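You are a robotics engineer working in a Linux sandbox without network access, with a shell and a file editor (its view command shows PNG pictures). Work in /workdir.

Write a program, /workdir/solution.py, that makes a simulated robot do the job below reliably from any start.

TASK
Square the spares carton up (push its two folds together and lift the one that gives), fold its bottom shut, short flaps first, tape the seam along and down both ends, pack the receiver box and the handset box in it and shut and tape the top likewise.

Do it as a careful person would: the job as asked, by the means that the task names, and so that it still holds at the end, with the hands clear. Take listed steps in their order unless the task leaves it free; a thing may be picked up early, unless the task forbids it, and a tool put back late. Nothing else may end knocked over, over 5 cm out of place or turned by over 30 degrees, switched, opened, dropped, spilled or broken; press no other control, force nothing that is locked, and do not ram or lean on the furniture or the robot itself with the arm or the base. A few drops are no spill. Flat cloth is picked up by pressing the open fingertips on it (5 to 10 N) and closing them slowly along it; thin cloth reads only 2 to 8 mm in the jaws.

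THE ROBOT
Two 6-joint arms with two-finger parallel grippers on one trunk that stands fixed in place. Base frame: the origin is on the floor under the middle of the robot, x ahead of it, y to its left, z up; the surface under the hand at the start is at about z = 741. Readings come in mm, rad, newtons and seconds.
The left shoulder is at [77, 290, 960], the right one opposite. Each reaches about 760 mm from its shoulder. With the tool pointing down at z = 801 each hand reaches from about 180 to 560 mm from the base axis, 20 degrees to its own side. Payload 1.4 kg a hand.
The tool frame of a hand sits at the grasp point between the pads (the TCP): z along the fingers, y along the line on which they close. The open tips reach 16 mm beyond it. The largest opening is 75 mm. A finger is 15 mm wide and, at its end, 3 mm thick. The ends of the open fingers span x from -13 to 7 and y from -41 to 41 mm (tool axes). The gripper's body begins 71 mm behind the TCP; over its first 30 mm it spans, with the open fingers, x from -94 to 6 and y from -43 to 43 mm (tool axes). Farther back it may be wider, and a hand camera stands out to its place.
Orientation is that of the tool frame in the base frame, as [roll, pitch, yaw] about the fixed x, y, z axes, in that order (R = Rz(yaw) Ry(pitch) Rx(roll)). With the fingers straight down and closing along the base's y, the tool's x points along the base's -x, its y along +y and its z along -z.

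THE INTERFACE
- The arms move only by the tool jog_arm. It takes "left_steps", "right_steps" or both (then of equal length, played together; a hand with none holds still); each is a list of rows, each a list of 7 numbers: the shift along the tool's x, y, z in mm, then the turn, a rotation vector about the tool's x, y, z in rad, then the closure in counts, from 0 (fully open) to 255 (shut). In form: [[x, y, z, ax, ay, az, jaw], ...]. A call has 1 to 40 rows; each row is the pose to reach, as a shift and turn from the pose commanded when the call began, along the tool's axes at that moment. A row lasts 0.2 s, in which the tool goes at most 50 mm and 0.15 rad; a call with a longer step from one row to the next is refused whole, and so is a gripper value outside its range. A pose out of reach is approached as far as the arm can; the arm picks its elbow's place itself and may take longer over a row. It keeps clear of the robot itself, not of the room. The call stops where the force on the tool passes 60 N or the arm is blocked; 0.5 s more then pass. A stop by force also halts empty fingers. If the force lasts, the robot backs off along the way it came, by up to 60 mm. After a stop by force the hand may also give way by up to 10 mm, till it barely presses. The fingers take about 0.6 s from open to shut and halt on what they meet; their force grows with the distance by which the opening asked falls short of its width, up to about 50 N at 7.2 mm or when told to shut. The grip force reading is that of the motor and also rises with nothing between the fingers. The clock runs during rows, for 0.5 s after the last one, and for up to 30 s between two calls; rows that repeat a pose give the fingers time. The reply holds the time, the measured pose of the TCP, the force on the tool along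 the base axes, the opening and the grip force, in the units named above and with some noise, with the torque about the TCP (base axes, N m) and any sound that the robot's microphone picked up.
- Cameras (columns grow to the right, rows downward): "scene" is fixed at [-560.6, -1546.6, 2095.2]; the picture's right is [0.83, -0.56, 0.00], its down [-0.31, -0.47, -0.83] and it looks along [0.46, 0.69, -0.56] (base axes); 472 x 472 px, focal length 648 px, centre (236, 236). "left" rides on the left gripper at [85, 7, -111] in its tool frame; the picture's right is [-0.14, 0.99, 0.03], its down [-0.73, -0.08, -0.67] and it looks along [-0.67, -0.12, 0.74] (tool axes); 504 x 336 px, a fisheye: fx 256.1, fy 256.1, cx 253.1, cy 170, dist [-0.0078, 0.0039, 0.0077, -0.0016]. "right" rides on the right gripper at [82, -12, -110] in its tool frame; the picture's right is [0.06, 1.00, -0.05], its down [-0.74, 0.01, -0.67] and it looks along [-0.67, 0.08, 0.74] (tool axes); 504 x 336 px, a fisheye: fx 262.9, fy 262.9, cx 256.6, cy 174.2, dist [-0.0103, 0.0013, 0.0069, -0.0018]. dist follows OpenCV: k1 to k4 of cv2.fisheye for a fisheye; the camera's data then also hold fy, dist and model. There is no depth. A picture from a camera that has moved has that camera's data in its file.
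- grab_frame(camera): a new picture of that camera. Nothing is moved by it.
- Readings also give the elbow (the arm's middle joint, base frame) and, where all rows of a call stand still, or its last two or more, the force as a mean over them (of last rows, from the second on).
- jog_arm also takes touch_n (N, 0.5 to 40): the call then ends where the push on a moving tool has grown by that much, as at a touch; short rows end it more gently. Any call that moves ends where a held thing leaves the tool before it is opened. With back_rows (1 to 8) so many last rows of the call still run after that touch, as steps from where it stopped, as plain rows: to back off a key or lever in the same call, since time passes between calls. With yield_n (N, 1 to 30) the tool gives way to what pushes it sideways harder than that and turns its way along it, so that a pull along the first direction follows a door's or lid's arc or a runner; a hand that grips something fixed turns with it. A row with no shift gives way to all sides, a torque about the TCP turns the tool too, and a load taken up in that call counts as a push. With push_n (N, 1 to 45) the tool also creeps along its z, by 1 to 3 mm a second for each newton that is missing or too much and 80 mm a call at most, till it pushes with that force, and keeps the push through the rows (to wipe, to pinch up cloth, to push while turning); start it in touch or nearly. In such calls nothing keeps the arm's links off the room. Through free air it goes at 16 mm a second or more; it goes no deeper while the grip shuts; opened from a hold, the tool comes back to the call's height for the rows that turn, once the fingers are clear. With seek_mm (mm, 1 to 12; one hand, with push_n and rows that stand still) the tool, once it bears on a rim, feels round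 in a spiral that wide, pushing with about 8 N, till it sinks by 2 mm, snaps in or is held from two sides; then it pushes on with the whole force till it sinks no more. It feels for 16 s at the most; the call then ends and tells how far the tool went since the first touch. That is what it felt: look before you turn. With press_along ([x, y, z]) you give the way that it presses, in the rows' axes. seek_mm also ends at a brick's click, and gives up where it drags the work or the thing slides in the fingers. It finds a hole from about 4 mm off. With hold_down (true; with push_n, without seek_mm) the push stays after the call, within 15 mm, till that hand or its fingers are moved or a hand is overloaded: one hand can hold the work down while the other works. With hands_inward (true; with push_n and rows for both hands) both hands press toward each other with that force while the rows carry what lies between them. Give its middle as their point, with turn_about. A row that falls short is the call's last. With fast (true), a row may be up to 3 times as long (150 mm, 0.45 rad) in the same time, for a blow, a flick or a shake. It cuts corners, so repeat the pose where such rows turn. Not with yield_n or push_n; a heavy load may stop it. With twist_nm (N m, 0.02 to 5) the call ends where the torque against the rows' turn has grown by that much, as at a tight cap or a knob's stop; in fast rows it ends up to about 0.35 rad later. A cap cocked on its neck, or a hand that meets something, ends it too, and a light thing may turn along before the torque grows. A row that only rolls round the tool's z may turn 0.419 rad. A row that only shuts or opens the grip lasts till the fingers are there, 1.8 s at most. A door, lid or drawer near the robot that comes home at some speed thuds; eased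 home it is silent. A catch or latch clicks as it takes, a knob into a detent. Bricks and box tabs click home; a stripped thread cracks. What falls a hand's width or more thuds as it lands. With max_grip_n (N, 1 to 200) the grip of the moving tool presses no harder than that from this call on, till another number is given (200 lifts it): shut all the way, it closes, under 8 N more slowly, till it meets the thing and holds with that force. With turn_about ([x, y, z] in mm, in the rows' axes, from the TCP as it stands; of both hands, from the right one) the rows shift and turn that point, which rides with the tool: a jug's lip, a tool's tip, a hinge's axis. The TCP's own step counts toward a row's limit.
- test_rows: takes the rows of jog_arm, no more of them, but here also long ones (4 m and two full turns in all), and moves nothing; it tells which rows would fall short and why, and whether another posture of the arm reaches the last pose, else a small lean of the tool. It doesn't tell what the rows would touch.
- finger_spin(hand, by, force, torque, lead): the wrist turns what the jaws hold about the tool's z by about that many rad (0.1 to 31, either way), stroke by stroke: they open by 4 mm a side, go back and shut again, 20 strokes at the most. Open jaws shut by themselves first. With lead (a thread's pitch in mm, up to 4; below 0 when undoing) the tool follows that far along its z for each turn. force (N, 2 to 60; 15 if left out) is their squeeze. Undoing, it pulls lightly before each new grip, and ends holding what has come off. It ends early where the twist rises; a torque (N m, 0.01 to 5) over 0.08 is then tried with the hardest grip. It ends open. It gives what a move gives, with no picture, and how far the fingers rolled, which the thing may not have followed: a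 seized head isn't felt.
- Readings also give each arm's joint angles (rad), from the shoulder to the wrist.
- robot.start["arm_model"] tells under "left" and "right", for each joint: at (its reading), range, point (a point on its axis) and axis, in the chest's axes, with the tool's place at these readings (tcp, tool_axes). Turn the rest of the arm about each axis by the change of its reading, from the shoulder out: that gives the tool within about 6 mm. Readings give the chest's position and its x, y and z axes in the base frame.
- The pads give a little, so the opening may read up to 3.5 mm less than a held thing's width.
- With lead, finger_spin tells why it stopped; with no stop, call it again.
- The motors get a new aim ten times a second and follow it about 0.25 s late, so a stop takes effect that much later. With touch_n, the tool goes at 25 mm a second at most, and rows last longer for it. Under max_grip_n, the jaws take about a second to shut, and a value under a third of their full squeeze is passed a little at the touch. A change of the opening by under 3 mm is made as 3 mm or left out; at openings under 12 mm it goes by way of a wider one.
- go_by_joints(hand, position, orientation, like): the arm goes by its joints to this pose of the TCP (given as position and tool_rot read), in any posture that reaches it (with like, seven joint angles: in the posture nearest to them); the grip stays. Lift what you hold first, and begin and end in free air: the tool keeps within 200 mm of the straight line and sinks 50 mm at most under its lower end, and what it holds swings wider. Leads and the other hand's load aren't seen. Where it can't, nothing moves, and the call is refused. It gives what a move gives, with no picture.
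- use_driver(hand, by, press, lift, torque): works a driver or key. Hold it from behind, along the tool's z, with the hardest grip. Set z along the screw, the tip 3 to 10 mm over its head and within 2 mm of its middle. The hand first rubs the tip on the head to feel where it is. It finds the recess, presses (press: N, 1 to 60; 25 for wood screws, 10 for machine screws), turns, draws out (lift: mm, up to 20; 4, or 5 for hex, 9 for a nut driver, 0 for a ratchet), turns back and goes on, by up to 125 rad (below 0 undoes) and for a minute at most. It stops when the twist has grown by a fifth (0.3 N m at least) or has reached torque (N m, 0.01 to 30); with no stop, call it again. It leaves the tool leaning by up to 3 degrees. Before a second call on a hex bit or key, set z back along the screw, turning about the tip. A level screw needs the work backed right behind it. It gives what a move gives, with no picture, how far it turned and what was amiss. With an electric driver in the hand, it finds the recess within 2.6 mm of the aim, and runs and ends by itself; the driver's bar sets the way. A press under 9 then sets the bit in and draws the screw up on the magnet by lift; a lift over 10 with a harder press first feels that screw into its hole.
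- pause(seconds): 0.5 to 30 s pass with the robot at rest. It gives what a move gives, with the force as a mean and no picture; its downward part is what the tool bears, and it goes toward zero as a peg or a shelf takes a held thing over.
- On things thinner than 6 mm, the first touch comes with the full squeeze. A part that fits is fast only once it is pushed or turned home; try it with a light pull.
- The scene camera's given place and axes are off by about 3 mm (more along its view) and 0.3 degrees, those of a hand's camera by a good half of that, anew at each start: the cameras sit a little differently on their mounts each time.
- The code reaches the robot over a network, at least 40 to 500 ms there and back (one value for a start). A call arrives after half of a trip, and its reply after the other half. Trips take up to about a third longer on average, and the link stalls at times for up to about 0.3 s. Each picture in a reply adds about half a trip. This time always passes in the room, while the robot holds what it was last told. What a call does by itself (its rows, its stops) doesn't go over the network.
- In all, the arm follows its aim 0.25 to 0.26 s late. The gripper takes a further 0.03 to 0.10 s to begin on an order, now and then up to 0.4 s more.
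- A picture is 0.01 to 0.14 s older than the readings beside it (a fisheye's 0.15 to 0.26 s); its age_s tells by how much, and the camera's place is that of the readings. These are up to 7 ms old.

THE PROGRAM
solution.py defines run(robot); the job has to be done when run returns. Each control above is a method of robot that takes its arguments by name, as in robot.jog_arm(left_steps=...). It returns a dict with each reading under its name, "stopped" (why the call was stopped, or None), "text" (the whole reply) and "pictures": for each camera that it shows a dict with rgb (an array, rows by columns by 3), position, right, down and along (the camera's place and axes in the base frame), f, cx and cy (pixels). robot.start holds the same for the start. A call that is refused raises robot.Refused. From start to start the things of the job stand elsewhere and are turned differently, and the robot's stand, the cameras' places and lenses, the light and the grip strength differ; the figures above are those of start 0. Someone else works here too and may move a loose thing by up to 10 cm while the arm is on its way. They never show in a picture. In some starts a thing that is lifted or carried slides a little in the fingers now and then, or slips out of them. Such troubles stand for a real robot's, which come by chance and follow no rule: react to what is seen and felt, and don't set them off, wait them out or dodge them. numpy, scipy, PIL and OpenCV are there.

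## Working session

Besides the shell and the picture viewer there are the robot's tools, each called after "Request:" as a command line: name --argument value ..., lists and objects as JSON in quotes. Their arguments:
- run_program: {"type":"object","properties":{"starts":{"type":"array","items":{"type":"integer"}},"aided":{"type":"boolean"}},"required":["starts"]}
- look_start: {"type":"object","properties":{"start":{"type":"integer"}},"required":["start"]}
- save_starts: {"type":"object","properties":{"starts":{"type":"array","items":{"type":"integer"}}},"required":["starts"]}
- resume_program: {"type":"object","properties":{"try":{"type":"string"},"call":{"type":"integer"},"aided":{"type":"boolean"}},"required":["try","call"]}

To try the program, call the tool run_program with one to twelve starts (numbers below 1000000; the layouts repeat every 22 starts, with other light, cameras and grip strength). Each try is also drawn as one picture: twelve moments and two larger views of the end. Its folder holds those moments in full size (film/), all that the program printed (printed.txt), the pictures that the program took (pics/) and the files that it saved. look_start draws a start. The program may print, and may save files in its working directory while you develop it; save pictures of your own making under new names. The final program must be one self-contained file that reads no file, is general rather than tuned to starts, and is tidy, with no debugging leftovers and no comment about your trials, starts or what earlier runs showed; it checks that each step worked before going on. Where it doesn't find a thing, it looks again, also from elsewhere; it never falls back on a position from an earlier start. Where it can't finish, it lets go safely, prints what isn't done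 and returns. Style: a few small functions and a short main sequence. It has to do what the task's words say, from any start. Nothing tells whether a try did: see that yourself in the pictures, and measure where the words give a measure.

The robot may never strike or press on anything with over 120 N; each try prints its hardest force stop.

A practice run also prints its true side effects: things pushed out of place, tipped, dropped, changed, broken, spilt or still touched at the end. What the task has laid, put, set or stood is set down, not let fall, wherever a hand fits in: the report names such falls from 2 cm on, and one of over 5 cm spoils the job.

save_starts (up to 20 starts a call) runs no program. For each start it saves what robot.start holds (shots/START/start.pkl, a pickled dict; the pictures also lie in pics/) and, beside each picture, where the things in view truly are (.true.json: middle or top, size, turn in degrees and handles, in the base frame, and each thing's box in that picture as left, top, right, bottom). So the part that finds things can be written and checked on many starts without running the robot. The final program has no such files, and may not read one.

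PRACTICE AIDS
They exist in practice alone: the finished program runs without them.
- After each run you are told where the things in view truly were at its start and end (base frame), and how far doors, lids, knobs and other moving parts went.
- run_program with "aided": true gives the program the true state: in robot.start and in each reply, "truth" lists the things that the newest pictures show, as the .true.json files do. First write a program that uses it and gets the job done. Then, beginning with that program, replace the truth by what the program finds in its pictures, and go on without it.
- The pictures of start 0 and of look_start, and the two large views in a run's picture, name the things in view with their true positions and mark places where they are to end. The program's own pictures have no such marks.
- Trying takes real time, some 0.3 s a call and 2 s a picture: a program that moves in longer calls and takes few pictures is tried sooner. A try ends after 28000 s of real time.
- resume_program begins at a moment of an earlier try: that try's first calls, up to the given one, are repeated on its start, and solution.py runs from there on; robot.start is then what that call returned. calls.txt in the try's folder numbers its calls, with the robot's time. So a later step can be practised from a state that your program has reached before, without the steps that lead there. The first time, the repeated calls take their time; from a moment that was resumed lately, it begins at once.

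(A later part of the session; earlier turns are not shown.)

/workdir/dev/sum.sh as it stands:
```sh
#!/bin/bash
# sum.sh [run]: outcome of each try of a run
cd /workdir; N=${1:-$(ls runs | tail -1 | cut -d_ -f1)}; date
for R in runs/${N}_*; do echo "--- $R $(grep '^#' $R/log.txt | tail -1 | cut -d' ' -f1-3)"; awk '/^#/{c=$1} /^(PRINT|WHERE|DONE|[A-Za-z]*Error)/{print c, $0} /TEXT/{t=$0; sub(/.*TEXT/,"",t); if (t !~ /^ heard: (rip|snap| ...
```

Request:
run_program --starts '[89,93,95,25,98,99,101,102,103,104,105,106]' --aided true

```text
start 89: the program ran to its end; ended at 1302 s after 509 calls; force stops 0; side effects: none; picture: runs/098_start89/film.png
truly, at the start (base frame, mm): receiver box middle [657.0, 108.0, 766.0], turned 4.0 degrees; spares carton inside top [499.0, -37.0, 822.0], turned -137.0 degrees; handset box middle [475.0, 170.0, 763.0], turned 89.0 degrees; spares carton back bottom flap middle [369.0, -102.0, 759.0], turned to 0.0 degrees (shut 90.0, open 0.0); spares carton right bottom flap middle [349.0, -125.0, 753.0], turned to -0.0 degrees (shut 90.0, open 0.0); spares carton back wall middle [427.0, -165.0, 759.0], turned to 178.0 degrees (shut 90.0, open 0.0); spares carton right wall middle [405.0, -186.0, 753.0], turned to 2.0 degrees (shut 90.0, open 0.0); spares carton left bottom flap middle [496.0, 11.0, 757.0], turned to 0.0 degrees (shut 90.0, open 0.0); spares carton front bottom flap middle [471.0, -7.0, 750.0], turned to 0.0 degrees (shut 90.0, open 0.0); spares carton right top flap middle [462.0, -246.0, 753.0], turned to -0.0 degrees (shut 90.0, open 0.0); spares carton back top flap middle [486.0, -228.0, 759.0], turned to 0.0 degrees (shut 90.0, open 0.0); spares carton left wall middle [552.0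, -49.0, 757.0], turned to 2.0 degrees (shut 90.0, open 0.0); spares carton front top flap middle [589.0, -133.0, 750.0], turned to 0.0 degrees (shut 90.0, open 0.0); spares carton left top flap middle [608.0, -110.0, 757.0], turned to 0.0 degrees (shut 90.0, open 0.0)
truly, at the end (base frame, mm): spares carton middle [504.0, -38.0, 801.0], turned -38.0 degrees; blue tape gun middle [626.0, -443.0, 777.0], turned -27.0 degrees; spares carton right wall middle [543.0, -159.0, 801.0], turned to 87.2 degrees (shut 90.0, open 0.0); spares carton right top flap middle [514.0, -138.0, 847.0], turned to 90.4 degrees (shut 90.0, open 0.0); spares carton back wall middle [421.0, -154.0, 801.0], turned to 92.8 degrees (shut 90.0, open 0.0); spares carton back top flap middle [443.0, -126.0, 851.0], turned to 90.3 degrees (shut 90.0, open 0.0); spares carton front top flap middle [482.0, -66.0, 851.0], turned to 90.4 degrees (shut 90.0, open 0.0); spares carton left top flap middle [412.0, -54.0, 846.0], turned to 92.0 degrees (shut 90.0, open 0.0); spares carton left wall middle [383.0, -33.0, 801.0], turned to 87.2 degrees (shut 90.0, open 0.0)
truly, parts that move: spares carton back bottom flap turns from 90 (shut) to 0 (open) degrees: 0 at the start, 0 to 90.4 on the way, 90 at the end; spares carton right bottom flap turns from 90 (shut) to 0 (open) degrees: -0 at the start, -0 to 153.2 on the way, 89.7 at the end; spares carton back wall turns from 90 (shut) to 0 (open) degrees: 178 at the start, 45 to 178 on the way, 92.8 at the end; spares carton right wall turns from 90 (shut) to 0 (open) degrees: 2 at the start, 2 to 135 on the way, 87.2 at the end; spares carton left bottom flap turns from 90 (shut) to 0 (open) degrees: 0 at the start, 0 to 148.6 on the way, 89.7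 at the end; spares carton front bottom flap turns from 90 (shut) to 0 (open) degrees: 0 at the start, -0.7 to 90.4 on the way, 90 at the end; spares carton right top flap turns from 90 (shut) to 0 (open) degrees: -0 at the start, -74.2 to 143.6 on the way, 90.4 at the end; spares carton back top flap turns from 90 (shut) to 0 (open) degrees: 0 at the start, -12.5 to 90.4 on the way, 90.3 at the end

start 93: the program ran to its end; ended at 1298 s after 522 calls; force stops 0; side effects: none; picture: runs/098_start93/film.png
truly, at the start (base frame, mm): spares carton middle [544.0, -252.0, 740.0], turned -98.0 degrees; receiver box middle [484.0, -12.0, 757.0], turned 19.0 degrees; spares carton inside top [500.0, -245.0, 811.0], turned -98.0 degrees; handset box middle [663.0, 89.0, 754.0], turned -134.0 degrees; spares carton front bottom flap middle [459.0, -240.0, 740.0], turned to 0.0 degrees (shut 90.0, open 0.0); spares carton left bottom flap middle [467.0, -210.0, 746.0], turned to 0.0 degrees (shut 90.0, open 0.0); spares carton back bottom flap middle [439.0, -378.0, 749.0], turned to 0.0 degrees (shut 90.0, open 0.0); spares carton right bottom flap middle [439.0, -408.0, 742.0], turned to -0.0 degrees (shut 90.0, open 0.0); spares carton left wall middle [548.0, -222.0, 746.0], turned to 2.0 degrees (shut 90.0, open 0.0); spares carton back wall middle [524.0, -390.0, 749.0], turned to 178.0 degrees (shut 90.0, open 0.0); spares carton right wall middle [520.0, -420.0, 742.0], turned to 2.0 degrees (shut 90.0, open 0.0); spares carton left top flap middle [630.0, -234.0, 746.0], turned to 0.0 degrees (shut 90.0, open 0.0); spares carton front top flap middle [630.0, -264.0, 740.0], turned to 0.0 degrees (shut 90.0, open 0.0); spares carton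 back top flap middle [610.0, -402.0, 749.0], turned to 0.0 degrees (shut 90.0, open 0.0)
truly, at the end (base frame, mm): spares carton middle [507.0, -36.0, 790.0], turned -36.0 degrees; blue tape gun middle [637.0, -689.0, 765.0], turned -20.0 degrees
truly, parts that move: spares carton front bottom flap turns from 90 (shut) to 0 (open) degrees: 0 at the start, -0.8 to 90.5 on the way, 90 at the end; spares carton left bottom flap turns from 90 (shut) to 0 (open) degrees: 0 at the start, 0 to 154.5 on the way, 89.7 at the end; spares carton back bottom flap turns from 90 (shut) to 0 (open) degrees: 0 at the start, 0 to 90.4 on the way, 90 at the end; spares carton right bottom flap turns from 90 (shut) to 0 (open) degrees: -0 at the start, -0 to 154.6 on the way, 89.7 at the end; spares carton left wall turns from 90 (shut) to 0 (open) degrees: 2 at the start, 2 to 135 on the way, 89.2 at the end; spares carton back wall turns from 90 (shut) to 0 (open) degrees: 178 at the start, 45 to 178 on the way, 90.8 at the end; spares carton right wall turns from 90 (shut) to 0 (open) degrees: 2 at the start, 2 to 135 on the way, 89.2 at the end; spares carton left top flap turns from 90 (shut) to 0 (open) degrees: 0 at the start, -77.5 to 154.8 on the way, 93.5 at the end

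start 95: the program ran to its end; ended at 1154 s after 437 calls; force stops 0; side effects: none; picture: runs/098_start95/film.png
truly, at the start (base frame, mm): spares carton middle [390.0, -77.0, 741.0], turned -94.0 degrees; receiver box middle [427.0, 192.0, 757.0], turned -82.0 degrees; spares carton inside top [346.0, -74.0, 813.0], turned -94.0 degrees; handset box middle [577.0, 160.0, 754.0], turned -27.0 degrees; spares carton back wall middle [380.0, -216.0, 750.0], turned to 178.0 degrees (shut 90.0, open 0.0); spares carton back bottom flap middle [294.0, -210.0, 750.0], turned to 0.0 degrees (shut 90.0, open 0.0); spares carton back top flap middle [466.0, -222.0, 750.0], turned to 0.0 degrees (shut 90.0, open 0.0); spares carton front bottom flap middle [304.0, -71.0, 741.0], turned to 0.0 degrees (shut 90.0, open 0.0); spares carton left wall middle [392.0, -47.0, 747.0], turned to 2.0 degrees (shut 90.0, open 0.0); spares carton left bottom flap middle [310.0, -41.0, 747.0], turned to 0.0 degrees (shut 90.0, open 0.0); spares carton front top flap middle [476.0, -83.0, 741.0], turned to 0.0 degrees (shut 90.0, open 0.0); spares carton left top flap middle [475.0, -53.0, 747.0], turned to 0.0 degrees (shut 90.0, open 0.0)
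truly, at the end (base frame, mm): spares carton middle [508.0, -34.0, 792.0], turned -37.0 degrees; blue tape gun middle [589.0, -579.0, 768.0], turned 37.0 degrees
truly, parts that move: spares carton back wall turns from 90 (shut) to 0 (open) degrees: 178 at the start, 45 to 178 on the way, 91.5 at the end; spares carton back bottom flap turns from 90 (shut) to 0 (open) degrees: 0 at the start, 0 to 90.4 on the way, 90 at the end; spares carton back top flap turns from 90 (shut) to 0 (open) degrees: 0 at the start, -12.8 to 90.4 on the way, 90.3 at the end; spares carton front bottom flap turns from 90 (shut) to 0 (open) degrees: 0 at the start, -0.7 to 90.5 on the way, 90 at the end; spares carton left wall turns from 90 (shut) to 0 (open) degrees: 2 at the start, 2 to 135 on the way, 88.5 at the end; spares carton left bottom flap turns from 90 (shut) to 0 (open) degrees: 0 at the start, 0 to 145 on the way, 89.7 at the end; spares carton front top flap turns from 90 (shut) to 0 (open) degrees: 0 at the start, -9 to 90.4 on the way, 90.3 at the end; spares carton left top flap turns from 90 (shut) to 0 (open) degrees: 0 at the start, -70.7 to 149.3 on the way, 90.4 at the end

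start 25: the program ran to its end; ended at 1275 s after 455 calls; force stops 0; side effects: none; picture: runs/098_start25/film.png
truly, at the start (base frame, mm): spares carton middle [496.0, -247.0, 746.0], turned -101.0 degrees; receiver box middle [484.0, -4.0, 762.0], turned -72.0 degrees; spares carton inside top [452.0, -239.0, 818.0], turned -101.0 degrees; handset box middle [613.0, 4.0, 759.0], turned 144.0 degrees; spares carton front bottom flap middle [411.0, -231.0, 746.0], turned to 0.0 degrees (shut 90.0, open 0.0); spares carton left bottom flap middle [421.0, -202.0, 752.0], turned to 0.0 degrees (shut 90.0, open 0.0); spares carton back bottom flap middle [385.0, -368.0, 755.0], turned to 0.0 degrees (shut 90.0, open 0.0); spares carton right bottom flap middle [383.0, -399.0, 748.0], turned to -0.0 degrees (shut 90.0, open 0.0); spares carton left wall middle [502.0, -217.0, 752.0], turned to 2.0 degrees (shut 90.0, open 0.0); spares carton back wall middle [470.0, -384.0, 755.0], turned to 178.0 degrees (shut 90.0, open 0.0); spares carton left top flap middle [583.0, -233.0, 752.0], turned to 0.0 degrees (shut 90.0, open 0.0); spares carton front top flap middle [581.0, -263.0, 746.0], turned to 0.0 degrees (shut 90.0, open 0.0); spares carton back top flap middle [555.0, -401.0, 755.0], turned to 0.0 degrees (shut 90.0, open 0.0)
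truly, at the end (base frame, mm): spares carton middle [519.0, -40.0, 797.0], turned -35.0 degrees; blue tape gun middle [594.0, -671.0, 773.0], turned -16.0 degrees
truly, parts that move: spares carton front bottom flap turns from 90 (shut) to 0 (open) degrees: 0 at the start, -0.9 to 90.4 on the way, 90 at the end; spares carton left bottom flap turns from 90 (shut) to 0 (open) degrees: 0 at the start, 0 to 163.5 on the way, 89.7 at the end; spares carton back bottom flap turns from 90 (shut) to 0 (open) degrees: 0 at the start, 0 to 90.5 on the way, 90 at the end; spares carton right bottom flap turns from 90 (shut) to 0 (open) degrees: -0 at the start, -0 to 148.4 on the way, 89.7 at the end; spares carton left wall turns from 90 (shut) to 0 (open) degrees: 2 at the start, 2 to 135 on the way, 91.2 at the end; spares carton back wall turns from 90 (shut) to 0 (open) degrees: 178 at the start, 45 to 178 on the way, 88.8 at the end; spares carton left top flap turns from 90 (shut) to 0 (open) degrees: 0 at the start, -64.4 to 150 on the way, 90.5 at the end; spares carton front top flap turns from 90 (shut) to 0 (open) degrees: 0 at the start, -10.6 to 90.4 on the way, 90.4 at the end

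start 98: the program ran to its end; ended at 1379 s after 499 calls; force stops 0; side effects: none; picture: runs/098_start98/film.png
truly, at the start (base frame, mm): spares carton middle [491.0, -192.0, 737.0], turned -87.0 degrees; receiver box middle [450.0, 197.0, 755.0], turned -121.0 degrees; spares carton inside top [446.0, -194.0, 809.0], turned -87.0 degrees; handset box middle [440.0, 0.0, 751.0], turned -95.0 degrees; spares carton back bottom flap middle [412.0, -337.0, 746.0], turned to 0.0 degrees (shut 90.0, open 0.0); spares carton back wall middle [499.0, -332.0, 746.0], turned to 178.0 degrees (shut 90.0, open 0.0); spares carton front bottom flap middle [404.0, -197.0, 737.0], turned to 0.0 degrees (shut 90.0, open 0.0); blue tape gun middle [560.0, -631.0, 764.0], turned 49.0 degrees; spares carton left bottom flap middle [406.0, -167.0, 743.0], turned to 0.0 degrees (shut 90.0, open 0.0)
truly, at the end (base frame, mm): spares carton middle [509.0, -36.0, 788.0], turned -34.0 degrees; blue tape gun middle [573.0, -633.0, 764.0], turned 48.0 degrees
truly, parts that move: spares carton back bottom flap turns from 90 (shut) to 0 (open) degrees: 0 at the start, 0 to 90.6 on the way, 90 at the end; spares carton back wall turns from 90 (shut) to 0 (open) degrees: 178 at the start, 45 to 178 on the way, 91.2 at the end; spares carton front bottom flap turns from 90 (shut) to 0 (open) degrees: 0 at the start, -0.8 to 90.4 on the way, 90 at the end; spares carton left bottom flap turns from 90 (shut) to 0 (open) degrees: 0 at the start, 0 to 151.9 on the way, 89.7 at the end; spares carton left wall turns from 90 (shut) to 0 (open) degrees: 2 at the start, 2 to 135 on the way, 88.8 at the end; spares carton back top flap turns from 90 (shut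) to 0 (open) degrees: 0 at the start, -11.6 to 90.4 on the way, 90.3 at the end; spares carton front top flap turns from 90 (shut) to 0 (open) degrees: 0 at the start, -11.7 to 90.3 on the way, 90.3 at the end; spares carton left top flap turns from 90 (shut) to 0 (open) degrees: 0 at the start, -73.4 to 146 on the way, 90.1 at the end

start 99: the program ran to its end; ended at 1430 s after 495 calls; force stops 0; side effects: none; picture: runs/098_start99/film.png
truly, at the start (base frame, mm): spares carton middle [513.0, -141.0, 742.0], turned -122.0 degrees; receiver box middle [459.0, 185.0, 758.0], turned -13.0 degrees; spares carton inside top [476.0, -117.0, 813.0], turned -122.0 degrees; handset box middle [582.0, 79.0, 755.0], turned 7.0 degrees; spares carton right bottom flap middle [353.0, -241.0, 744.0], turned to -0.0 degrees (shut 90.0, open 0.0); spares carton right wall middle [423.0, -285.0, 744.0], turned to 2.0 degrees (shut 90.0, open 0.0); spares carton back bottom flap middle [366.0, -214.0, 750.0], turned to 0.0 degrees (shut 90.0, open 0.0); spares carton back wall middle [439.0, -259.0, 750.0], turned to 178.0 degrees (shut 90.0, open 0.0); spares carton back top flap middle [512.0, -305.0, 750.0], turned to 0.0 degrees (shut 90.0, open 0.0); blue tape gun middle [607.0, -515.0, 769.0], turned -9.0 degrees
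truly, at the end (base frame, mm): spares carton middle [508.0, -38.0, 792.0], turned -36.0 degrees; blue tape gun middle [606.0, -516.0, 769.0], turned -9.0 degrees; spares carton back wall middle [428.0, -157.0, 792.0], turned to 91.6 degrees (shut 90.0, open 0.0); spares carton right wall middle [551.0, -157.0, 792.0], turned to 88.4 degrees (shut 90.0, open 0.0); spares carton right top flap middle [521.0, -137.0, 839.0], turned to 90.7 degrees (shut 90.0, open 0.0); spares carton back top flap middle [448.0, -128.0, 843.0], turned to 90.4 degrees (shut 90.0, open 0.0); spares carton front top flap middle [487.0, -67.0, 843.0], turned to 90.4 degrees (shut 90.0, open 0.0)
truly, parts that move: spares carton right bottom flap turns from 90 (shut) to 0 (open) degrees: -0 at the start, -0 to 166.6 on the way, 89.7 at the end; spares carton right wall turns from 90 (shut) to 0 (open) degrees: 2 at the start, 2 to 96.2 on the way, 88.4 at the end; spares carton back bottom flap turns from 90 (shut) to 0 (open) degrees: 0 at the start, 0 to 90.6 on the way, 90 at the end; spares carton back wall turns from 90 (shut) to 0 (open) degrees: 178 at the start, 45 to 178 on the way, 91.6 at the end; spares carton back top flap turns from 90 (shut) to 0 (open) degrees: 0 at the start, -12.3 to 90.5 on the way, 90.4 at the end; spares carton front bottom flap turns from 90 (shut) to 0 (open) degrees: 0 at the start, -0.6 to 90.4 on the way, 90 at the end; spares carton left bottom flap turns from 90 (shut) to 0 (open) degrees: 0 at the start, 0 to 153.4 on the way, 89.7 at the end; spares carton left wall turns from 90 (shut) to 0 (open) degrees: 2 at the start, 2 to 135 on the way, 88.4 at the end

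start 101: the program ran to its end; ended at 1391 s after 463 calls; force stops 0; side effects: none; picture: runs/098_start101/film.png
truly, at the start (base frame, mm): spares carton middle [424.0, -281.0, 746.0], turned 25.0 degrees; receiver box middle [518.0, -39.0, 761.0], turned 68.0 degrees; spares carton inside top [442.0, -321.0, 817.0], turned 25.0 degrees; handset box middle [356.0, -39.0, 758.0], turned -100.0 degrees; spares carton left wall middle [396.0, -293.0, 752.0], turned to 2.0 degrees (shut 90.0, open 0.0); spares carton left top flap middle [362.0, -218.0, 752.0], turned to 0.0 degrees (shut 90.0, open 0.0); spares carton front top flap middle [388.0, -202.0, 746.0], turned to 0.0 degrees (shut 90.0, open 0.0); spares carton left bottom flap middle [431.0, -368.0, 752.0], turned to 0.0 degrees (shut 90.0, open 0.0); spares carton front bottom flap middle [460.0, -359.0, 746.0], turned to 0.0 degrees (shut 90.0, open 0.0); spares carton back wall middle [551.0, -222.0, 754.0], turned to 178.0 degrees (shut 90.0, open 0.0); spares carton back top flap middle [515.0, -144.0, 754.0], turned to 0.0 degrees (shut 90.0, open 0.0); spares carton back bottom flap middle [587.0, -301.0, 754.0], turned to 0.0 degrees (shut 90.0, open 0.0); spares carton right top flap middle [544.0, -135.0, 748.0], turned to -0.0 degrees (shut 90.0, open 0.0); blue tape gun middle [443.0, -619.0, 773.0], turned 30.0 degrees
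truly, at the end (base frame, mm): spares carton middle [506.0, -34.0, 796.0], turned -37.0 degrees; blue tape gun middle [443.0, -625.0, 773.0], turned 30.0 degrees
truly, parts that move: spares carton left wall turns from 90 (shut) to 0 (open) degrees: 2 at the start, 2 to 135 on the way, 87.5 at the end; spares carton left top flap turns from 90 (shut) to 0 (open) degrees: 0 at the start, -72.9 to 153.1 on the way, 92.6 at the end; spares carton front top flap turns from 90 (shut) to 0 (open) degrees: 0 at the start, -8.5 to 90.4 on the way, 90.4 at the end; spares carton left bottom flap turns from 90 (shut) to 0 (open) degrees: 0 at the start, 0 to 148 on the way, 89.7 at the end; spares carton front bottom flap turns from 90 (shut) to 0 (open) degrees: 0 at the start, -0.9 to 90.4 on the way, 90 at the end; spares carton back wall turns from 90 (shut) to 0 (open) degrees: 178 at the start, 45 to 178 on the way, 92.5 at the end; spares carton back top flap turns from 90 (shut) to 0 (open) degrees: 0 at the start, -10.6 to 90.4 on the way, 90.3 at the end; spares carton back bottom flap turns from 90 (shut) to 0 (open) degrees: 0 at the start, 0 to 90.4 on the way, 90 at the end

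start 102: the program ran to its end; ended at 1360 s after 442 calls; force stops 0; side effects: none; picture: runs/098_start102/film.png
truly, at the start (base frame, mm): spares carton middle [425.0, -78.0, 734.0], turned -108.0 degrees; receiver box middle [475.0, 101.0, 751.0], turned -59.0 degrees; spares carton inside top [383.0, -64.0, 806.0], turned -108.0 degrees; handset box middle [638.0, 96.0, 748.0], turned -160.0 degrees; spares carton back wall middle [383.0, -211.0, 743.0], turned to 178.0 degrees (shut 90.0, open 0.0); spares carton back bottom flap middle [300.0, -185.0, 743.0], turned to 0.0 degrees (shut 90.0, open 0.0); spares carton front bottom flap middle [343.0, -51.0, 734.0], turned to 0.0 degrees (shut 90.0, open 0.0); spares carton left bottom flap middle [356.0, -24.0, 740.0], turned to 0.0 degrees (shut 90.0, open 0.0); spares carton back top flap middle [465.0, -237.0, 743.0], turned to 0.0 degrees (shut 90.0, open 0.0); spares carton left wall middle [434.0, -49.0, 740.0], turned to 2.0 degrees (shut 90.0, open 0.0); spares carton front top flap middle [507.0, -104.0, 734.0], turned to 0.0 degrees (shut 90.0, open 0.0); spares carton left top flap middle [513.0, -74.0, 740.0], turned to 0.0 degrees (shut 90.0, open 0.0); blue tape gun middle [472.0, -540.0, 761.0], turned 44.0 degrees
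truly, at the end (base frame, mm): spares carton middle [509.0, -35.0, 785.0], turned -41.0 degrees; blue tape gun middle [480.0, -536.0, 761.0], turned 45.0 degrees
truly, parts that move: spares carton back wall turns from 90 (shut) to 0 (open) degrees: 178 at the start, 45 to 178 on the way, 90.9 at the end; spares carton back bottom flap turns from 90 (shut) to 0 (open) degrees: 0 at the start, 0 to 90.4 on the way, 90 at the end; spares carton front bottom flap turns from 90 (shut) to 0 (open) degrees: 0 at the start, -0.7 to 90.5 on the way, 90 at the end; spares carton left bottom flap turns from 90 (shut) to 0 (open) degrees: 0 at the start, 0 to 150.2 on the way, 89.7 at the end; spares carton back top flap turns from 90 (shut) to 0 (open) degrees: 0 at the start, -11.9 to 90.5 on the way, 90.4 at the end; spares carton left wall turns from 90 (shut) to 0 (open) degrees: 2 at the start, 2 to 135 on the way, 89.1 at the end; spares carton front top flap turns from 90 (shut) to 0 (open) degrees: 0 at the start, -10.4 to 90.5 on the way, 90.4 at the end; spares carton left top flap turns from 90 (shut) to 0 (open) degrees: 0 at the start, -71.5 to 152.1 on the way, 92.1 at the end

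start 103: the program ran to its end; ended at 1383 s after 570 calls; force stops 0; side effects: none; picture: runs/098_start103/film.png
truly, at the start (base frame, mm): spares carton middle [449.0, -185.0, 737.0], turned -76.0 degrees; receiver box middle [375.0, 235.0, 754.0], turned 150.0 degrees; spares carton inside top [406.0, -196.0, 809.0], turned -76.0 degrees; handset box middle [457.0, 122.0, 751.0], turned 174.0 degrees; spares carton left bottom flap middle [362.0, -176.0, 743.0], turned to 0.0 degrees (shut 90.0, open 0.0); spares carton front bottom flap middle [365.0, -206.0, 737.0], turned to 0.0 degrees (shut 90.0, open 0.0); spares carton left wall middle [442.0, -156.0, 743.0], turned to 2.0 degrees (shut 90.0, open 0.0); spares carton back bottom flap middle [399.0, -342.0, 746.0], turned to 0.0 degrees (shut 90.0, open 0.0); spares carton left top flap middle [522.0, -136.0, 743.0], turned to 0.0 degrees (shut 90.0, open 0.0); spares carton back wall middle [483.0, -321.0, 746.0], turned to 178.0 degrees (shut 90.0, open 0.0); spares carton front top flap middle [533.0, -164.0, 737.0], turned to 0.0 degrees (shut 90.0, open 0.0); spares carton back top flap middle [567.0, -300.0, 746.0], turned to 0.0 degrees (shut 90.0, open 0.0)
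truly, at the end (base frame, mm): spares carton middle [505.0, -36.0, 788.0], turned -37.0 degrees; receiver box middle [449.0, -130.0, 761.0], turned 144.0 degrees; handset box middle [498.0, -72.0, 758.0], turned 144.0 degrees; spares carton back top flap middle [438.0, -130.0, 860.0], turned to 51.5 degrees (shut 90.0, open 0.0); spares carton back wall middle [421.0, -152.0, 788.0], turned to 91.3 degrees (shut 90.0, open 0.0); spares carton right top flap middle [516.0, -134.0, 836.0], turned to 87.8 degrees (shut 90.0, open 0.0); spares carton left top flap middle [411.0, -54.0, 833.0], turned to 92.2 degrees (shut 90.0, open 0.0); blue tape gun middle [515.0, -585.0, 781.0], turned 48.0 degrees; spares carton front top flap middle [489.0, -58.0, 860.0], turned to 51.6 degrees (shut 90.0, open 0.0); spares carton right wall middle [545.0, -155.0, 788.0], turned to 88.7 degrees (shut 90.0, open 0.0); spares carton left wall middle [382.0, -33.0, 788.0], turned to 88.7 degrees (shut 90.0, open 0.0)
truly, parts that move: spares carton left bottom flap turns from 90 (shut) to 0 (open) degrees: 0 at the start, 0 to 149.7 on the way, 89.7 at the end; spares carton front bottom flap turns from 90 (shut) to 0 (open) degrees: 0 at the start, -0.6 to 90.4 on the way, 90 at the end; spares carton left wall turns from 90 (shut) to 0 (open) degrees: 2 at the start, 2 to 135 on the way, 88.7 at the end; spares carton back bottom flap turns from 90 (shut) to 0 (open) degrees: 0 at the start, 0 to 90.4 on the way, 90 at the end; spares carton left top flap turns from 90 (shut) to 0 (open) degrees: 0 at the start, -72.4 to 152.6 on the way, 92.2 at the end; spares carton back wall turns from 90 (shut) to 0 (open) degrees: 178 at the start, 45 to 178 on the way, 91.3 at the end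; spares carton front top flap turns from 90 (shut) to 0 (open) degrees: 0 at the start, -9.4 to 90.4 on the way, 51.6 at the end; spares carton back top flap turns from 90 (shut) to 0 (open) degrees: 0 at the start, -12.3 to 90.4 on the way, 51.5 at the end

start 104: the program ran to its end; ended at 1180 s after 439 calls; force stops 0; side effects: none; picture: runs/098_start104/film.png
truly, at the start (base frame, mm): spares carton middle [378.0, -114.0, 748.0], turned -26.0 degrees; receiver box middle [277.0, 82.0, 764.0], turned 80.0 degrees; spares carton inside top [359.0, -154.0, 819.0], turned -26.0 degrees; handset box middle [429.0, 195.0, 761.0], turned -11.0 degrees; spares carton left bottom flap middle [316.0, -176.0, 754.0], turned to 0.0 degrees (shut 90.0, open 0.0); spares carton left wall middle [351.0, -101.0, 754.0], turned to 2.0 degrees (shut 90.0, open 0.0); spares carton front bottom flap middle [341.0, -192.0, 748.0], turned to 0.0 degrees (shut 90.0, open 0.0); spares carton left top flap middle [387.0, -27.0, 754.0], turned to 0.0 degrees (shut 90.0, open 0.0); spares carton front top flap middle [416.0, -36.0, 748.0], turned to 0.0 degrees (shut 90.0, open 0.0); spares carton back bottom flap middle [467.0, -252.0, 756.0], turned to 0.0 degrees (shut 90.0, open 0.0); spares carton back wall middle [505.0, -175.0, 756.0], turned to 178.0 degrees (shut 90.0, open 0.0); spares carton right bottom flap middle [496.0, -262.0, 750.0], turned to -0.0 degrees (shut 90.0, open 0.0); spares carton back top flap middle [542.0, -97.0, 756.0], turned to 0.0 degrees (shut 90.0, open 0.0); spares carton right top flap middle [567.0, -113.0, 750.0], turned to -0.0 degrees (shut 90.0, open 0.0)
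truly, at the end (base frame, mm): spares carton middle [512.0, -38.0, 798.0], turned -37.0 degrees; blue tape gun middle [583.0, -512.0, 775.0], turned 47.0 degrees; spares carton right wall middle [551.0, -157.0, 798.0], turned to 89.1 degrees (shut 90.0, open 0.0); spares carton back wall middle [427.0, -155.0, 798.0], turned to 90.9 degrees (shut 90.0, open 0.0); spares carton back top flap middle [448.0, -126.0, 849.0], turned to 90.3 degrees (shut 90.0, open 0.0)
truly, parts that move: spares carton left bottom flap turns from 90 (shut) to 0 (open) degrees: 0 at the start, 0 to 143.2 on the way, 89.7 at the end; spares carton left wall turns from 90 (shut) to 0 (open) degrees: 2 at the start, 2 to 135 on the way, 89.1 at the end; spares carton front bottom flap turns from 90 (shut) to 0 (open) degrees: 0 at the start, -0.8 to 90.6 on the way, 90 at the end; spares carton left top flap turns from 90 (shut) to 0 (open) degrees: 0 at the start, -73.5 to 150.4 on the way, 90.9 at the end; spares carton front top flap turns from 90 (shut) to 0 (open) degrees: 0 at the start, -10.3 to 90.3 on the way, 90.3 at the end; spares carton back bottom flap turns from 90 (shut) to 0 (open) degrees: 0 at the start, 0 to 90.5 on the way, 90 at the end; spares carton back wall turns from 90 (shut) to 0 (open) degrees: 178 at the start, 45 to 178 on the way, 90.9 at the end; spares carton right bottom flap turns from 90 (shut) to 0 (open) degrees: -0 at the start, -0 to 154.3 on the way, 89.7 at the end

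start 105: the program ran to its end; ended at 1157 s after 437 calls; force stops 0; side effects: none; picture: runs/098_start105/film.png
truly, at the start (base frame, mm): spares carton middle [468.0, -112.0, 748.0], turned -122.0 degrees; receiver box middle [656.0, 91.0, 764.0], turned 177.0 degrees; spares carton inside top [430.0, -89.0, 820.0], turned -122.0 degrees; handset box middle [401.0, 180.0, 761.0], turned 81.0 degrees; spares carton back bottom flap middle [321.0, -186.0, 757.0], turned to 0.0 degrees (shut 90.0, open 0.0); spares carton back wall middle [394.0, -231.0, 757.0], turned to 178.0 degrees (shut 90.0, open 0.0); spares carton right bottom flap middle [308.0, -213.0, 750.0], turned to -0.0 degrees (shut 90.0, open 0.0); spares carton back top flap middle [467.0, -277.0, 757.0], turned to 0.0 degrees (shut 90.0, open 0.0); spares carton front bottom flap middle [394.0, -67.0, 748.0], turned to 0.0 degrees (shut 90.0, open 0.0); spares carton left bottom flap middle [413.0, -43.0, 754.0], turned to 0.0 degrees (shut 90.0, open 0.0); spares carton left wall middle [483.0, -87.0, 754.0], turned to 2.0 degrees (shut 90.0, open 0.0); spares carton front top flap middle [541.0, -158.0, 748.0], turned to 0.0 degrees (shut 90.0, open 0.0); spares carton left top flap middle [554.0, -130.0, 754.0], turned to 0.0 degrees (shut 90.0, open 0.0); blue tape gun middle [503.0, -539.0, 775.0], turned 76.0 degrees
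truly, at the end (base frame, mm): spares carton middle [511.0, -38.0, 799.0], turned -36.0 degrees; blue tape gun middle [503.0, -536.0, 775.0], turned 77.0 degrees
truly, parts that move: spares carton back bottom flap turns from 90 (shut) to 0 (open) degrees: 0 at the start, 0 to 90.4 on the way, 90 at the end; spares carton back wall turns from 90 (shut) to 0 (open) degrees: 178 at the start, 45 to 178 on the way, 91.7 at the end; spares carton right bottom flap turns from 90 (shut) to 0 (open) degrees: -0 at the start, -0 to 152.7 on the way, 89.7 at the end; spares carton back top flap turns from 90 (shut) to 0 (open) degrees: 0 at the start, -11.9 to 90.5 on the way, 90.4 at the end; spares carton front bottom flap turns from 90 (shut) to 0 (open) degrees: 0 at the start, -1 to 90.4 on the way, 90 at the end; spares carton left bottom flap turns from 90 (shut) to 0 (open) degrees: 0 at the start, 0 to 146 on the way, 89.7 at the end; spares carton left wall turns from 90 (shut) to 0 (open) degrees: 2 at the start, 2 to 135 on the way, 88.3 at the end; spares carton front top flap turns from 90 (shut) to 0 (open) degrees: 0 at the start, -9.5 to 90.4 on the way, 90.4 at the end

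start 106: the program ran to its end; ended at 1249 s after 437 calls; force stops 0; side effects: none; picture: runs/098_start106/film.png
truly, at the start (base frame, mm): spares carton middle [400.0, -87.0, 737.0], turned -86.0 degrees; receiver box middle [541.0, 118.0, 754.0], turned 78.0 degrees; spares carton inside top [355.0, -90.0, 808.0], turned -86.0 degrees; handset box middle [370.0, 162.0, 751.0], turned 178.0 degrees; spares carton left bottom flap middle [316.0, -62.0, 743.0], turned to 0.0 degrees (shut 90.0, open 0.0); spares carton front bottom flap middle [314.0, -93.0, 737.0], turned to 0.0 degrees (shut 90.0, open 0.0); spares carton left wall middle [398.0, -57.0, 743.0], turned to 2.0 degrees (shut 90.0, open 0.0); spares carton back bottom flap middle [322.0, -232.0, 745.0], turned to 0.0 degrees (shut 90.0, open 0.0); spares carton back wall middle [408.0, -227.0, 745.0], turned to 178.0 degrees (shut 90.0, open 0.0); spares carton right bottom flap middle [328.0, -262.0, 739.0], turned to -0.0 degrees (shut 90.0, open 0.0); spares carton right wall middle [410.0, -257.0, 739.0], turned to 2.0 degrees (shut 90.0, open 0.0); spares carton left top flap middle [480.0, -52.0, 743.0], turned to 0.0 degrees (shut 90.0, open 0.0); spares carton front top flap middle [486.0, -82.0, 737.0], turned to 0.0 degrees (shut 90.0, open 0.0); spares carton back top flap middle [494.0, -222.0, 745.0], turned to 0.0 degrees (shut 90.0, open 0.0); spares carton right top flap middle [492.0, -252.0, 739.0], turned to -0.0 degrees (shut 90.0, open 0.0)
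truly, at the end (base frame, mm): spares carton middle [509.0, -38.0, 787.0], turned -36.0 degrees; blue tape gun middle [566.0, -540.0, 764.0], turned 61.0 degrees
truly, parts that move: spares carton left bottom flap turns from 90 (shut) to 0 (open) degrees: 0 at the start, 0 to 148.5 on the way, 89.7 at the end; spares carton front bottom flap turns from 90 (shut) to 0 (open) degrees: 0 at the start, -0.6 to 90.4 on the way, 90 at the end; spares carton left wall turns from 90 (shut) to 0 (open) degrees: 2 at the start, 2 to 135 on the way, 87.2 at the end; spares carton back bottom flap turns from 90 (shut) to 0 (open) degrees: 0 at the start, 0 to 90.4 on the way, 90 at the end; spares carton back wall turns from 90 (shut) to 0 (open) degrees: 178 at the start, 45 to 178 on the way, 92.8 at the end; spares carton right bottom flap turns from 90 (shut) to 0 (open) degrees: -0 at the start, -0 to 153.3 on the way, 89.7 at the end; spares carton right wall turns from 90 (shut) to 0 (open) degrees: 2 at the start, 2 to 135 on the way, 87.2 at the end; spares carton left top flap turns from 90 (shut) to 0 (open) degrees: 0 at the start, -75.9 to 151.8 on the way, 91.8 at the end
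```

```bash
cd /workdir; dev/sum.sh 098 | grep -v "stops so far: [0-9]*, the hardest at [0-9]* N$" | cut -c1-200; cat dev/show.sh; cat dev/dev.py
```

```text
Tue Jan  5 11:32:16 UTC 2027
--- runs/098_start101 #461 release 1389
#461 DONE
--- runs/098_start102 #440 release 1358
#440 DONE
--- runs/098_start103 #570 carry 1383
#397 PRINT Trouble: the tape gun has slipped in the fingers.
#397 WHERE tape:lay_tape(rig, top, seat) lay_tape:check(np.linalg.norm(slip) < 3.2, "the tape gun has slipped 
#406 put  stopped in row 1 (right hand): the held thing left the tool; the commanded pose is now the measured one
#408 PRINT Trouble: a move was stopped.
#408 WHERE let_go:def let_go(rig): peek(rig); _let_go(rig) let_go:put(rig, hand, hand.taken_at) put:rig.move({hand: [aim.shifted(30 * Z, width=0), aim.shifted(-
#462 PRINT Trouble: the tape gun is out of reach.
#462 WHERE tape:move_gun(rig, GUN_SPOT) move_gun:carry(rig, right, gun, within_reach(right, gun, gun.spot), d carry:take(rig, hand, thing, lambda: aims()[0]) take:rig.swing({hand: looking_at(hand, gri
#516 PRINT Trouble: the tape gun is out of reach.
#516 WHERE tape:move_gun(rig, GUN_SPOT) move_gun:carry(rig, right, gun, within_reach(right, gun, gun.spot), d carry:take(rig, hand, thing, lambda: aims()[0]) take:rig.swing({hand: looking_at(hand, gri
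#570 PRINT Trouble: the tape gun is out of reach.
#570 WHERE tape:move_gun(rig, GUN_SPOT) move_gun:carry(rig, right, gun, within_reach(right, gun, gun.spot), d carry:take(rig, hand, thing, lambda: aims()[0]) take:rig.swing({hand: looking_at(hand, gri
--- runs/098_start104 #437 release 1180
#437 DONE
--- runs/098_start105 #435 release 1156
#435 DONE
--- runs/098_start106 #435 release 1248
#435 DONE
--- runs/098_start25 #453 release 1274
#453 DONE
--- runs/098_start89 #507 release 1302
#69 carry  stopped in row 4 (left hand): the held thing left the tool; the commanded pose is now the measured one
#71 PRINT Trouble: a move was stopped.
#71 WHERE park:carry(rig, rig.left, box, free_spot(rig, box, near)) carry:rig.move({hand: hand.aim.shifted(70 * Z)})
#507 DONE
--- runs/098_start93 #520 release 1298
#439 put  heard: thud | stopped in row 21 (right hand): the held thing left the tool; the commanded pose is now the measured one
#441 PRINT Trouble: a move was stopped.
#441 WHERE put_back:put(rig, hand, hand.taken_at) put:rig.swing({hand: aim.shifted(70 * Z, width=0)}) swing:self.move(paths, speed, rest)
#520 DONE
--- runs/098_start95 #435 release 1153
#435 DONE
--- runs/098_start98 #497 release 1378
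#497 DONE
--- runs/098_start99 #493 release 1428
#55 PRINT Trouble: the fingers do not get round the receiver box.
#55 WHERE park:carry(rig, rig.left, box, free_spot(rig, box, near)) carry:take(rig, hand, thing, lambda: aims()[0]) take:check(hand.off() < 15, f"the fingers do not get round the {t
#493 DONE
#!/bin/bash
# show.sh run_prefix from to : log lines of these calls
cd /workdir; R=$(ls -d runs/$1* | head -1); awk -v a=$2 -v b=$3 '/^Traceback/{exit} /^#/{n=substr($1,2)+0} n>=a&&n<=b' $R/log.txt | sed 's/\. / /g; s/\.\]/]/g; s/  */ /g; s/\[ /[/g; s/, /,/g' | python3 -c "
import sys
old=set()
for l in sys.stdin:
    w=l.split()
    if l[0]==' ' and w and not w[0].isupper():
        n=[x for x in w if x not in old]; old=set(w)
        if n: print('   ',*n)
    else: print(l.rstrip()[:200])"


# ---------------- dev only ----------------
import pickle, base64, builtins, traceback
np.set_printoptions(precision=1, suppress=True, linewidth=250)
_f = open('log.txt', 'w')
def log(*a): _f.write(' '.join(map(str, a)) + '\n'); _f.flush()
def _short(n): return n.replace('spares carton', 'c').replace(' flap', '').replace(' bottom', 'B').replace(' top', 'T').replace(' wall','W').replace('c ','').replace('front','f').replace('back','b').replace('left','l').replace('right','r')
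def felt(self):
    joints = self.joints(self.aim)
    per_newton = np.transpose([give(self.shoulder, joints, self.aim.tip, axis) for axis in (X, Y, Z)])
    return self.aim.push + np.linalg.lstsq(per_newton, joints - self.joints_now(), rcond=None)[0]
Hand.felt = felt
def print(*a): log("PRINT", *a)
class Spy:
    def __init__(s, robot, n=0):
        s.r, s.n, s.start, s.Refused, s.rig = robot, n, robot.start, robot.Refused, None
        s.T = {t['name']: t for t in robot.start.get('truth', [])}; s.states = {}; s.rec = []
    def __getattr__(s, name):
        def call(**kw):
            r = getattr(s.r, name)(**kw); s.n += 1
            s.T.update({t['name']: t for t in r.get('truth', [])})
            s.rec.append((s.n, name, {k: v for k, v in r.items() if k != 'pictures'}, {c: {k: v for k, v in p.items() if k != 'rgb'} for c, p in r.get('pictures', {}).items()}))
            who = [f.name for f in traceback.extract_stack()[:-1] if f.name not in ('play', 'move', 'swing', '__init__', '<listcomp>', 'look', 'grasp', 'stroke')][-1]
            o = [f'#{s.n} {who[:12]}', kw.get('camera', '%.0f' % r.get('time', 0))]
            if s.rig is not None:
                if 'left_position' in r:
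                    s.rig.state = r
                    for h in (s.rig.left, s.rig.right):
                        if h.side + '_steps' in kw:
                            a = h.now(); o += [h.side[0].upper(), h.aim.tip.round(), 'e', (a.tip - h.aim.tip).round().astype(int), 'w%.0f' % h.width()] + (['f', h.felt().round().astype(int)] if abs(h.felt()).max() > 2 else [])
                s.snap()
            ex = ' | '.join(l for l in r['text'].split('\n') if not l.startswith(('time:', 'left_', 'right_', 'chest ', 'right joints allow', 'left joints allow', 'taken')))
            if ex: o += ['TEXT', ex]
            if name != 'grab_frame': log(*o)
            t = sorted(f"{_short(t['name'])}={t['now']:.0f}" for t in r.get('truth', []) if 'now' in t and abs(t['now']) > 2 and not (abs(t['now'] - 90) < 1 and 'top' not in t['name']) and 'back wall' not in t['name'])
            t += [f"{t['name'][:3]}{[int(x) for x in t['centre']]}y{t.get('yaw',0):.0f}t{t.get('tilt','')}" for t in r.get('truth', []) if t['name'] in SHOW]
            if t and t != s.__dict__.get('_t'): log('        ', *t); s._t = t
            return r
        return call
    def snap(s):
        rig = s.rig; robot, state = rig.robot, rig.state
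        rig.robot, rig.state = None, {k: v for k, v in state.items() if k not in ('pictures', 'truth', 'text')}
        s.states[s.n] = _dumps(rig); rig.robot, rig.state = robot, state
SHOW = ['spares carton']
import io
class _P(pickle.Pickler):
    def persistent_id(s, o):
        return o.__name__ if isinstance(o, type) and globals().get(o.__name__) is o and o.__module__ == __name__ else None
class _U(pickle.Unpickler):
    def persistent_load(s, n): return globals()[n]
def _dumps(o):
    b = io.BytesIO(); _P(b).dump(o); return b.getvalue()
def keep(name, o): open(name + '.pk', 'wb').write(_dumps(o))
def run(robot):
    spy = Spy(robot, RESUME_N)
    try:
        if RESUME:
            rig = _U(io.BytesIO(base64.b64decode(RESUME))).load(); rig.robot = spy
        else:
            rig = Rig(spy)
        spy.rig = rig
        main(rig)
    except Exception:
        log(traceback.format_exc())
    if spy.rig is not None: spy.snap()
    pickle.dump(spy.states, open('states.pkl', 'wb')); pickle.dump(spy.rec, open('rec.pkl', 'wb'))
def true_carton(T):
    """centre of the walls' box and yaw from the truth"""
    W = [T.get('spares carton' + n) for n in (' left wall', ' right wall')]
    a, b = (np.array(w['centre']) for w in W); return (a + b) / 2, bearing(b - a)
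def report(rig, thing):
    T = rig.robot.T
    try:
        if thing.name == 'carton': c, yaw = true_carton(T)
        else: t = T[thing.name.replace('tape', 'blue tape')]; c, yaw = t['centre'], t['yaw']
        log('   SEEN', thing.name, thing.p[:2], '%.1f' % thing.yaw, 'err', (thing.p - c)[:2], '%.1f' % wrap(thing.yaw - yaw, 180), 'clarity %.2f' % thing.clarity)
    except (KeyError, TypeError): log('   SEEN', thing.name, thing.p[:2], '%.1f' % thing.yaw, 'clarity %.2f' % thing.clarity)
_locate = Thing.locate
def _loc(self, views, within=(30, 30, 15), shape=None, sizes=(), spread=()):
    if DRY:
        if shape: self.solids = shape(*sizes)
        return list(sizes)
    r = _locate(self, views, within, shape, sizes, spread); report(self.rig, self)
    if r: log('   SIZES', np.array(r))
    if len(views) < 5:
        I = []
        for v in views:
            im = v.rgb.copy()
            for s in placed(self.solids, *self.p, self.yaw):
                P = np.vstack([np.linspace(a, b, 12) for a in s for b in s])
                cv2.polylines(im, [cv2.convexHull(np.int32(v.pixels(P) * 16))], True, (255, 0, 0), 1, cv2.LINE_AA, 4)
            I.append(im)
        cv2.imwrite('fit_%03d.png' % self.rig.robot.n, np.hstack(I)[..., ::-1])
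    return r
Thing.locate = _loc
DRY = False
_check = check
def check(holds, trouble):
    if not DRY: _check(holds, trouble)
def peek(rig, c='scene'): rig.robot.grab_frame(camera=c)
def tr(rig):
    if DRY or not rig.robot.T: return
    t = rig.robot.T['blue tape gun']; c = np.array(t['centre']); h = np.array(t['handles'][0]) - c; a = rig.right.now()
    G = a.R @ HAND_ON_GUN.T; e = np.cross(unit(G @ [-94, -17, 0]), unit(h)); p = c + spin(e) @ G @ [142, -51, 0]
    t = rig.robot.T['spares carton']; C = turn(Z, t['yaw'])
    log('   ROLLER in carton', ((p - t['centre']) @ C - 70 * Y * (1 if t['centre'][2] > 825 else -1))[:2].round(), 'z %.0f' % (p[2] - t['centre'][2] - 53), 'in gun', ((p - a.p) @ G - ROLLER + GUN_GRIP).round())
TROUBLES = [7]
def print(*a):
    log("PRINT", *a)
    log('WHERE', *[f'{f.name}:{f.line[:60]}' for f in traceback.extract_tb(__import__('sys').exc_info()[2]) if f.name not in ("check", "move", "play")][1:])
    TROUBLES[0] -= 1
    if TROUBLES[0] < 0: raise RuntimeError('enough')
_let_go = let_go
def let_go(rig): peek(rig); _let_go(rig)
_rih = seat_of_gun
def seat_of_gun(rig):
    if DRY: return 0 * Z
    r = _rih(rig); log('   SEAT', r); return r
def job(rig, first=0):
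    for name in list(JOB)[first:]:
        log('==', name); JOB[name](rig)
    peek(rig); log('DONE')
LAYOUTS = [[463, -87], [530, -70], [493, -110], [496, -247], [360, -103], [544, -252], [492, -257], [390, -77], [463, -204], [450, -85], [491, -192], [513, -141], [524, -95], [424, -281], [425, -78], [449, -185], [378, -114], [468, -112], [400, -87], [430, 17], [493, -108], [469, -154]]
def layout(rig):
    c = [t['centre'][:2] for t in rig.robot.start.get('truth', []) if t['name'] == 'spares carton']
    return np.linalg.norm(np.subtract(LAYOUTS, c), axis=1).argmin() if c else None
def inject(trouble, nth=1):
    """make the nth check with this text fail"""
    global check
    old, seen = check, []
    def check(holds, text):
        if trouble in text: seen.append(1)
        old(holds and not (trouble in text and len(seen) == nth), text)
```

```bash
cd /workdir; dev/show.sh 098_start103 384 412; dev/show.sh 098_start103 458 464; ls runs/098_start103 | head -80 | tr '\n' ' '
```

```text
#384 see_carton 1051 L [440 185 1282] e [2 1 0] w0 R [443 -194 1277] e [-1 0 1] w0
 SEEN carton [465.7 -93.9] -35.9 err [-1.8 -3.4] -2.5 clarity 0.97
#387 take 1058 R [460 -578 909] e [-1 0 0] w75
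    bT=45 spa[506,-36,788]y-37t90 rec[449,-131,761]y144t0 han[498,-73,758]y144t0 blu[469,-547,764]y47t0
 SEEN tape gun [473.1 -546.8] 47.8 err [4.1 0.2] 0.8 clarity 0.96
#389 take 1060 R [440 -609 872] e [-1 -2 1] w75
#390 take 1063 R [452 -595 759] e [0 -1 1] w75
#391 take 1065 R [452 -595 759] e [0 0 -3] w22
 SEAT [-1.6 -0.4 5.1]
#393 tape 1069 R [392 -535 949] e [-1 2 -3] w22
    bT=45 rT=87 blu[406,-484,953]y47t0
#394 see_carton 1071 L [440 185 1282] e [2 1 0] w0
 SEEN carton [466.9 -95.6] -36.0 err [-0.6 -5.1] -2.6 clarity 0.94
#396 lay_tape 1079 L [418 -60 922] e [0 1 1] w72 R [588 -184 877] e [-1 1 -1] w22
    fT=46 lT=92 lW=89 blu[640,-221,1007]y120t93
#397 lay_tape 1084 L [418 -60 837] e [0 1 5] w38 f [1 -1 -20]
    bT=90 fT=90 rT=90
 SEAT [6.4 -0.4 3 ]
PRINT Trouble: the tape gun has slipped in the fingers.
WHERE tape:lay_tape(rig,top,seat) lay_tape:check(np.linalg.norm(slip) < 3.2,"the tape gun has slipped
    rW=89
#400 let_go 1088 L [418 -59 842] e [1 -2 8] w37 f [1 -1 -3]
    bT=82 fT=82 rT=89
#401 let_go 1090 L [406 -50 1003] e [2 0 4] w37
    bT=52 fT=52 rT=88 spa[505,-36,788]y-37t90 rec[449,-130,761]y144t0
#402 let_go 1092 R [587 -182 876] e [0 1 0] w22
#403 let_go 1094 R [587 -182 1003] e [-1 -2 -1] w22
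    blu[634,-227,1133]y109t95
#404 let_go 1100 R [452 -595 1087] e [0 -2 2] w22
    blu[474,-546,1090]y39t23
#405 put 1103 R [452 -595 829] e [-1 1 4] w22
    blu[472,-553,780]y52t20
#406 put 1104 R [452 -595 757] e [2 3 78] w0 f [11 1 -24] TEXT stopped in row 1 (right hand): the held thing left the tool; the commanded pose is now the measured one
    blu[515,-585,781]y48t90
#407 anchor 1105
#408 anchor 1106
PRINT Trouble: a move was stopped.
WHERE let_go:def let_go(rig): peek(rig); _let_go(rig) let_go:put(rig,hand,hand.taken_at) put:rig.move({hand: [aim.shifted(30 * Z,width=0),aim.shifted(-
    han[498,-72,758]y144t0
#410 let_go 1108 L [409 -49 1007] e [0 0 0] w37
#411 let_go 1109 L [396 -41 1033] e [1 1 1] w37
#412 let_go 1110 R [455 -593 836] e [-1 0 -1] w20
#459 look_round 1195 L [301 360 992] e [-1 -1 2] w0 R [302 -369 989] e [0 0 -3] w0 f [0 0 2]
    bT=52 fT=52 lT=92 lW=89 rT=88 rW=89 spa[505,-36,788]y-37t90 rec[449,-130,761]y144t0 han[498,-72,758]y144t0 blu[515,-585,781]y48t90
 SEEN tape gun [473.1 -546.8] 47.8 err [-41.9 38.2] -0.2 clarity 0.47
 SEEN tape gun [850 -285] 60.0 err [335 300] 12.0 clarity 0.76
#462 carry 1202 L [310 363 1055] e [0 1 2] w0
PRINT Trouble: the tape gun is out of reach.
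WHERE tape:move_gun(rig,GUN_SPOT) move_gun:carry(rig,right,gun,within_reach(right,gun,gun.spot),d carry:take(rig,hand,thing,lambda: aims()[0]) take:rig.swing({hand: looking_at(hand,grip())},rest=SETTL
#464 let_go 1204 L [310 364 1057] e [-1 1 3] w20
calls.txt film film.png fit_053.png fit_062.png fit_065.png fit_074.png fit_077.png fit_082.png fit_085.png fit_094.png fit_097.png fit_100.png fit_103.png fit_123.png fit_126.png fit_136.png fit_139.png fit_159.png fit_174.png fit_189.png fit_192.png fit_194.png fit_201.png fit_228.png fit_233.png fit_238.png fit_241.png fit_251.png fit_254.png fit_264.png fit_267.png fit_270.png fit_276.png fit_279.png fit_283.png fit_289.png fit_298.png fit_303.png fit_307.png fit_313.png fit_322.png fit_327.png fit_333.png fit_353.png fit_368.png fit_383.png fit_386.png fit_388.png fit_395.png log.txt pics printed.txt rec.pkl solution.py states.pkl 
```

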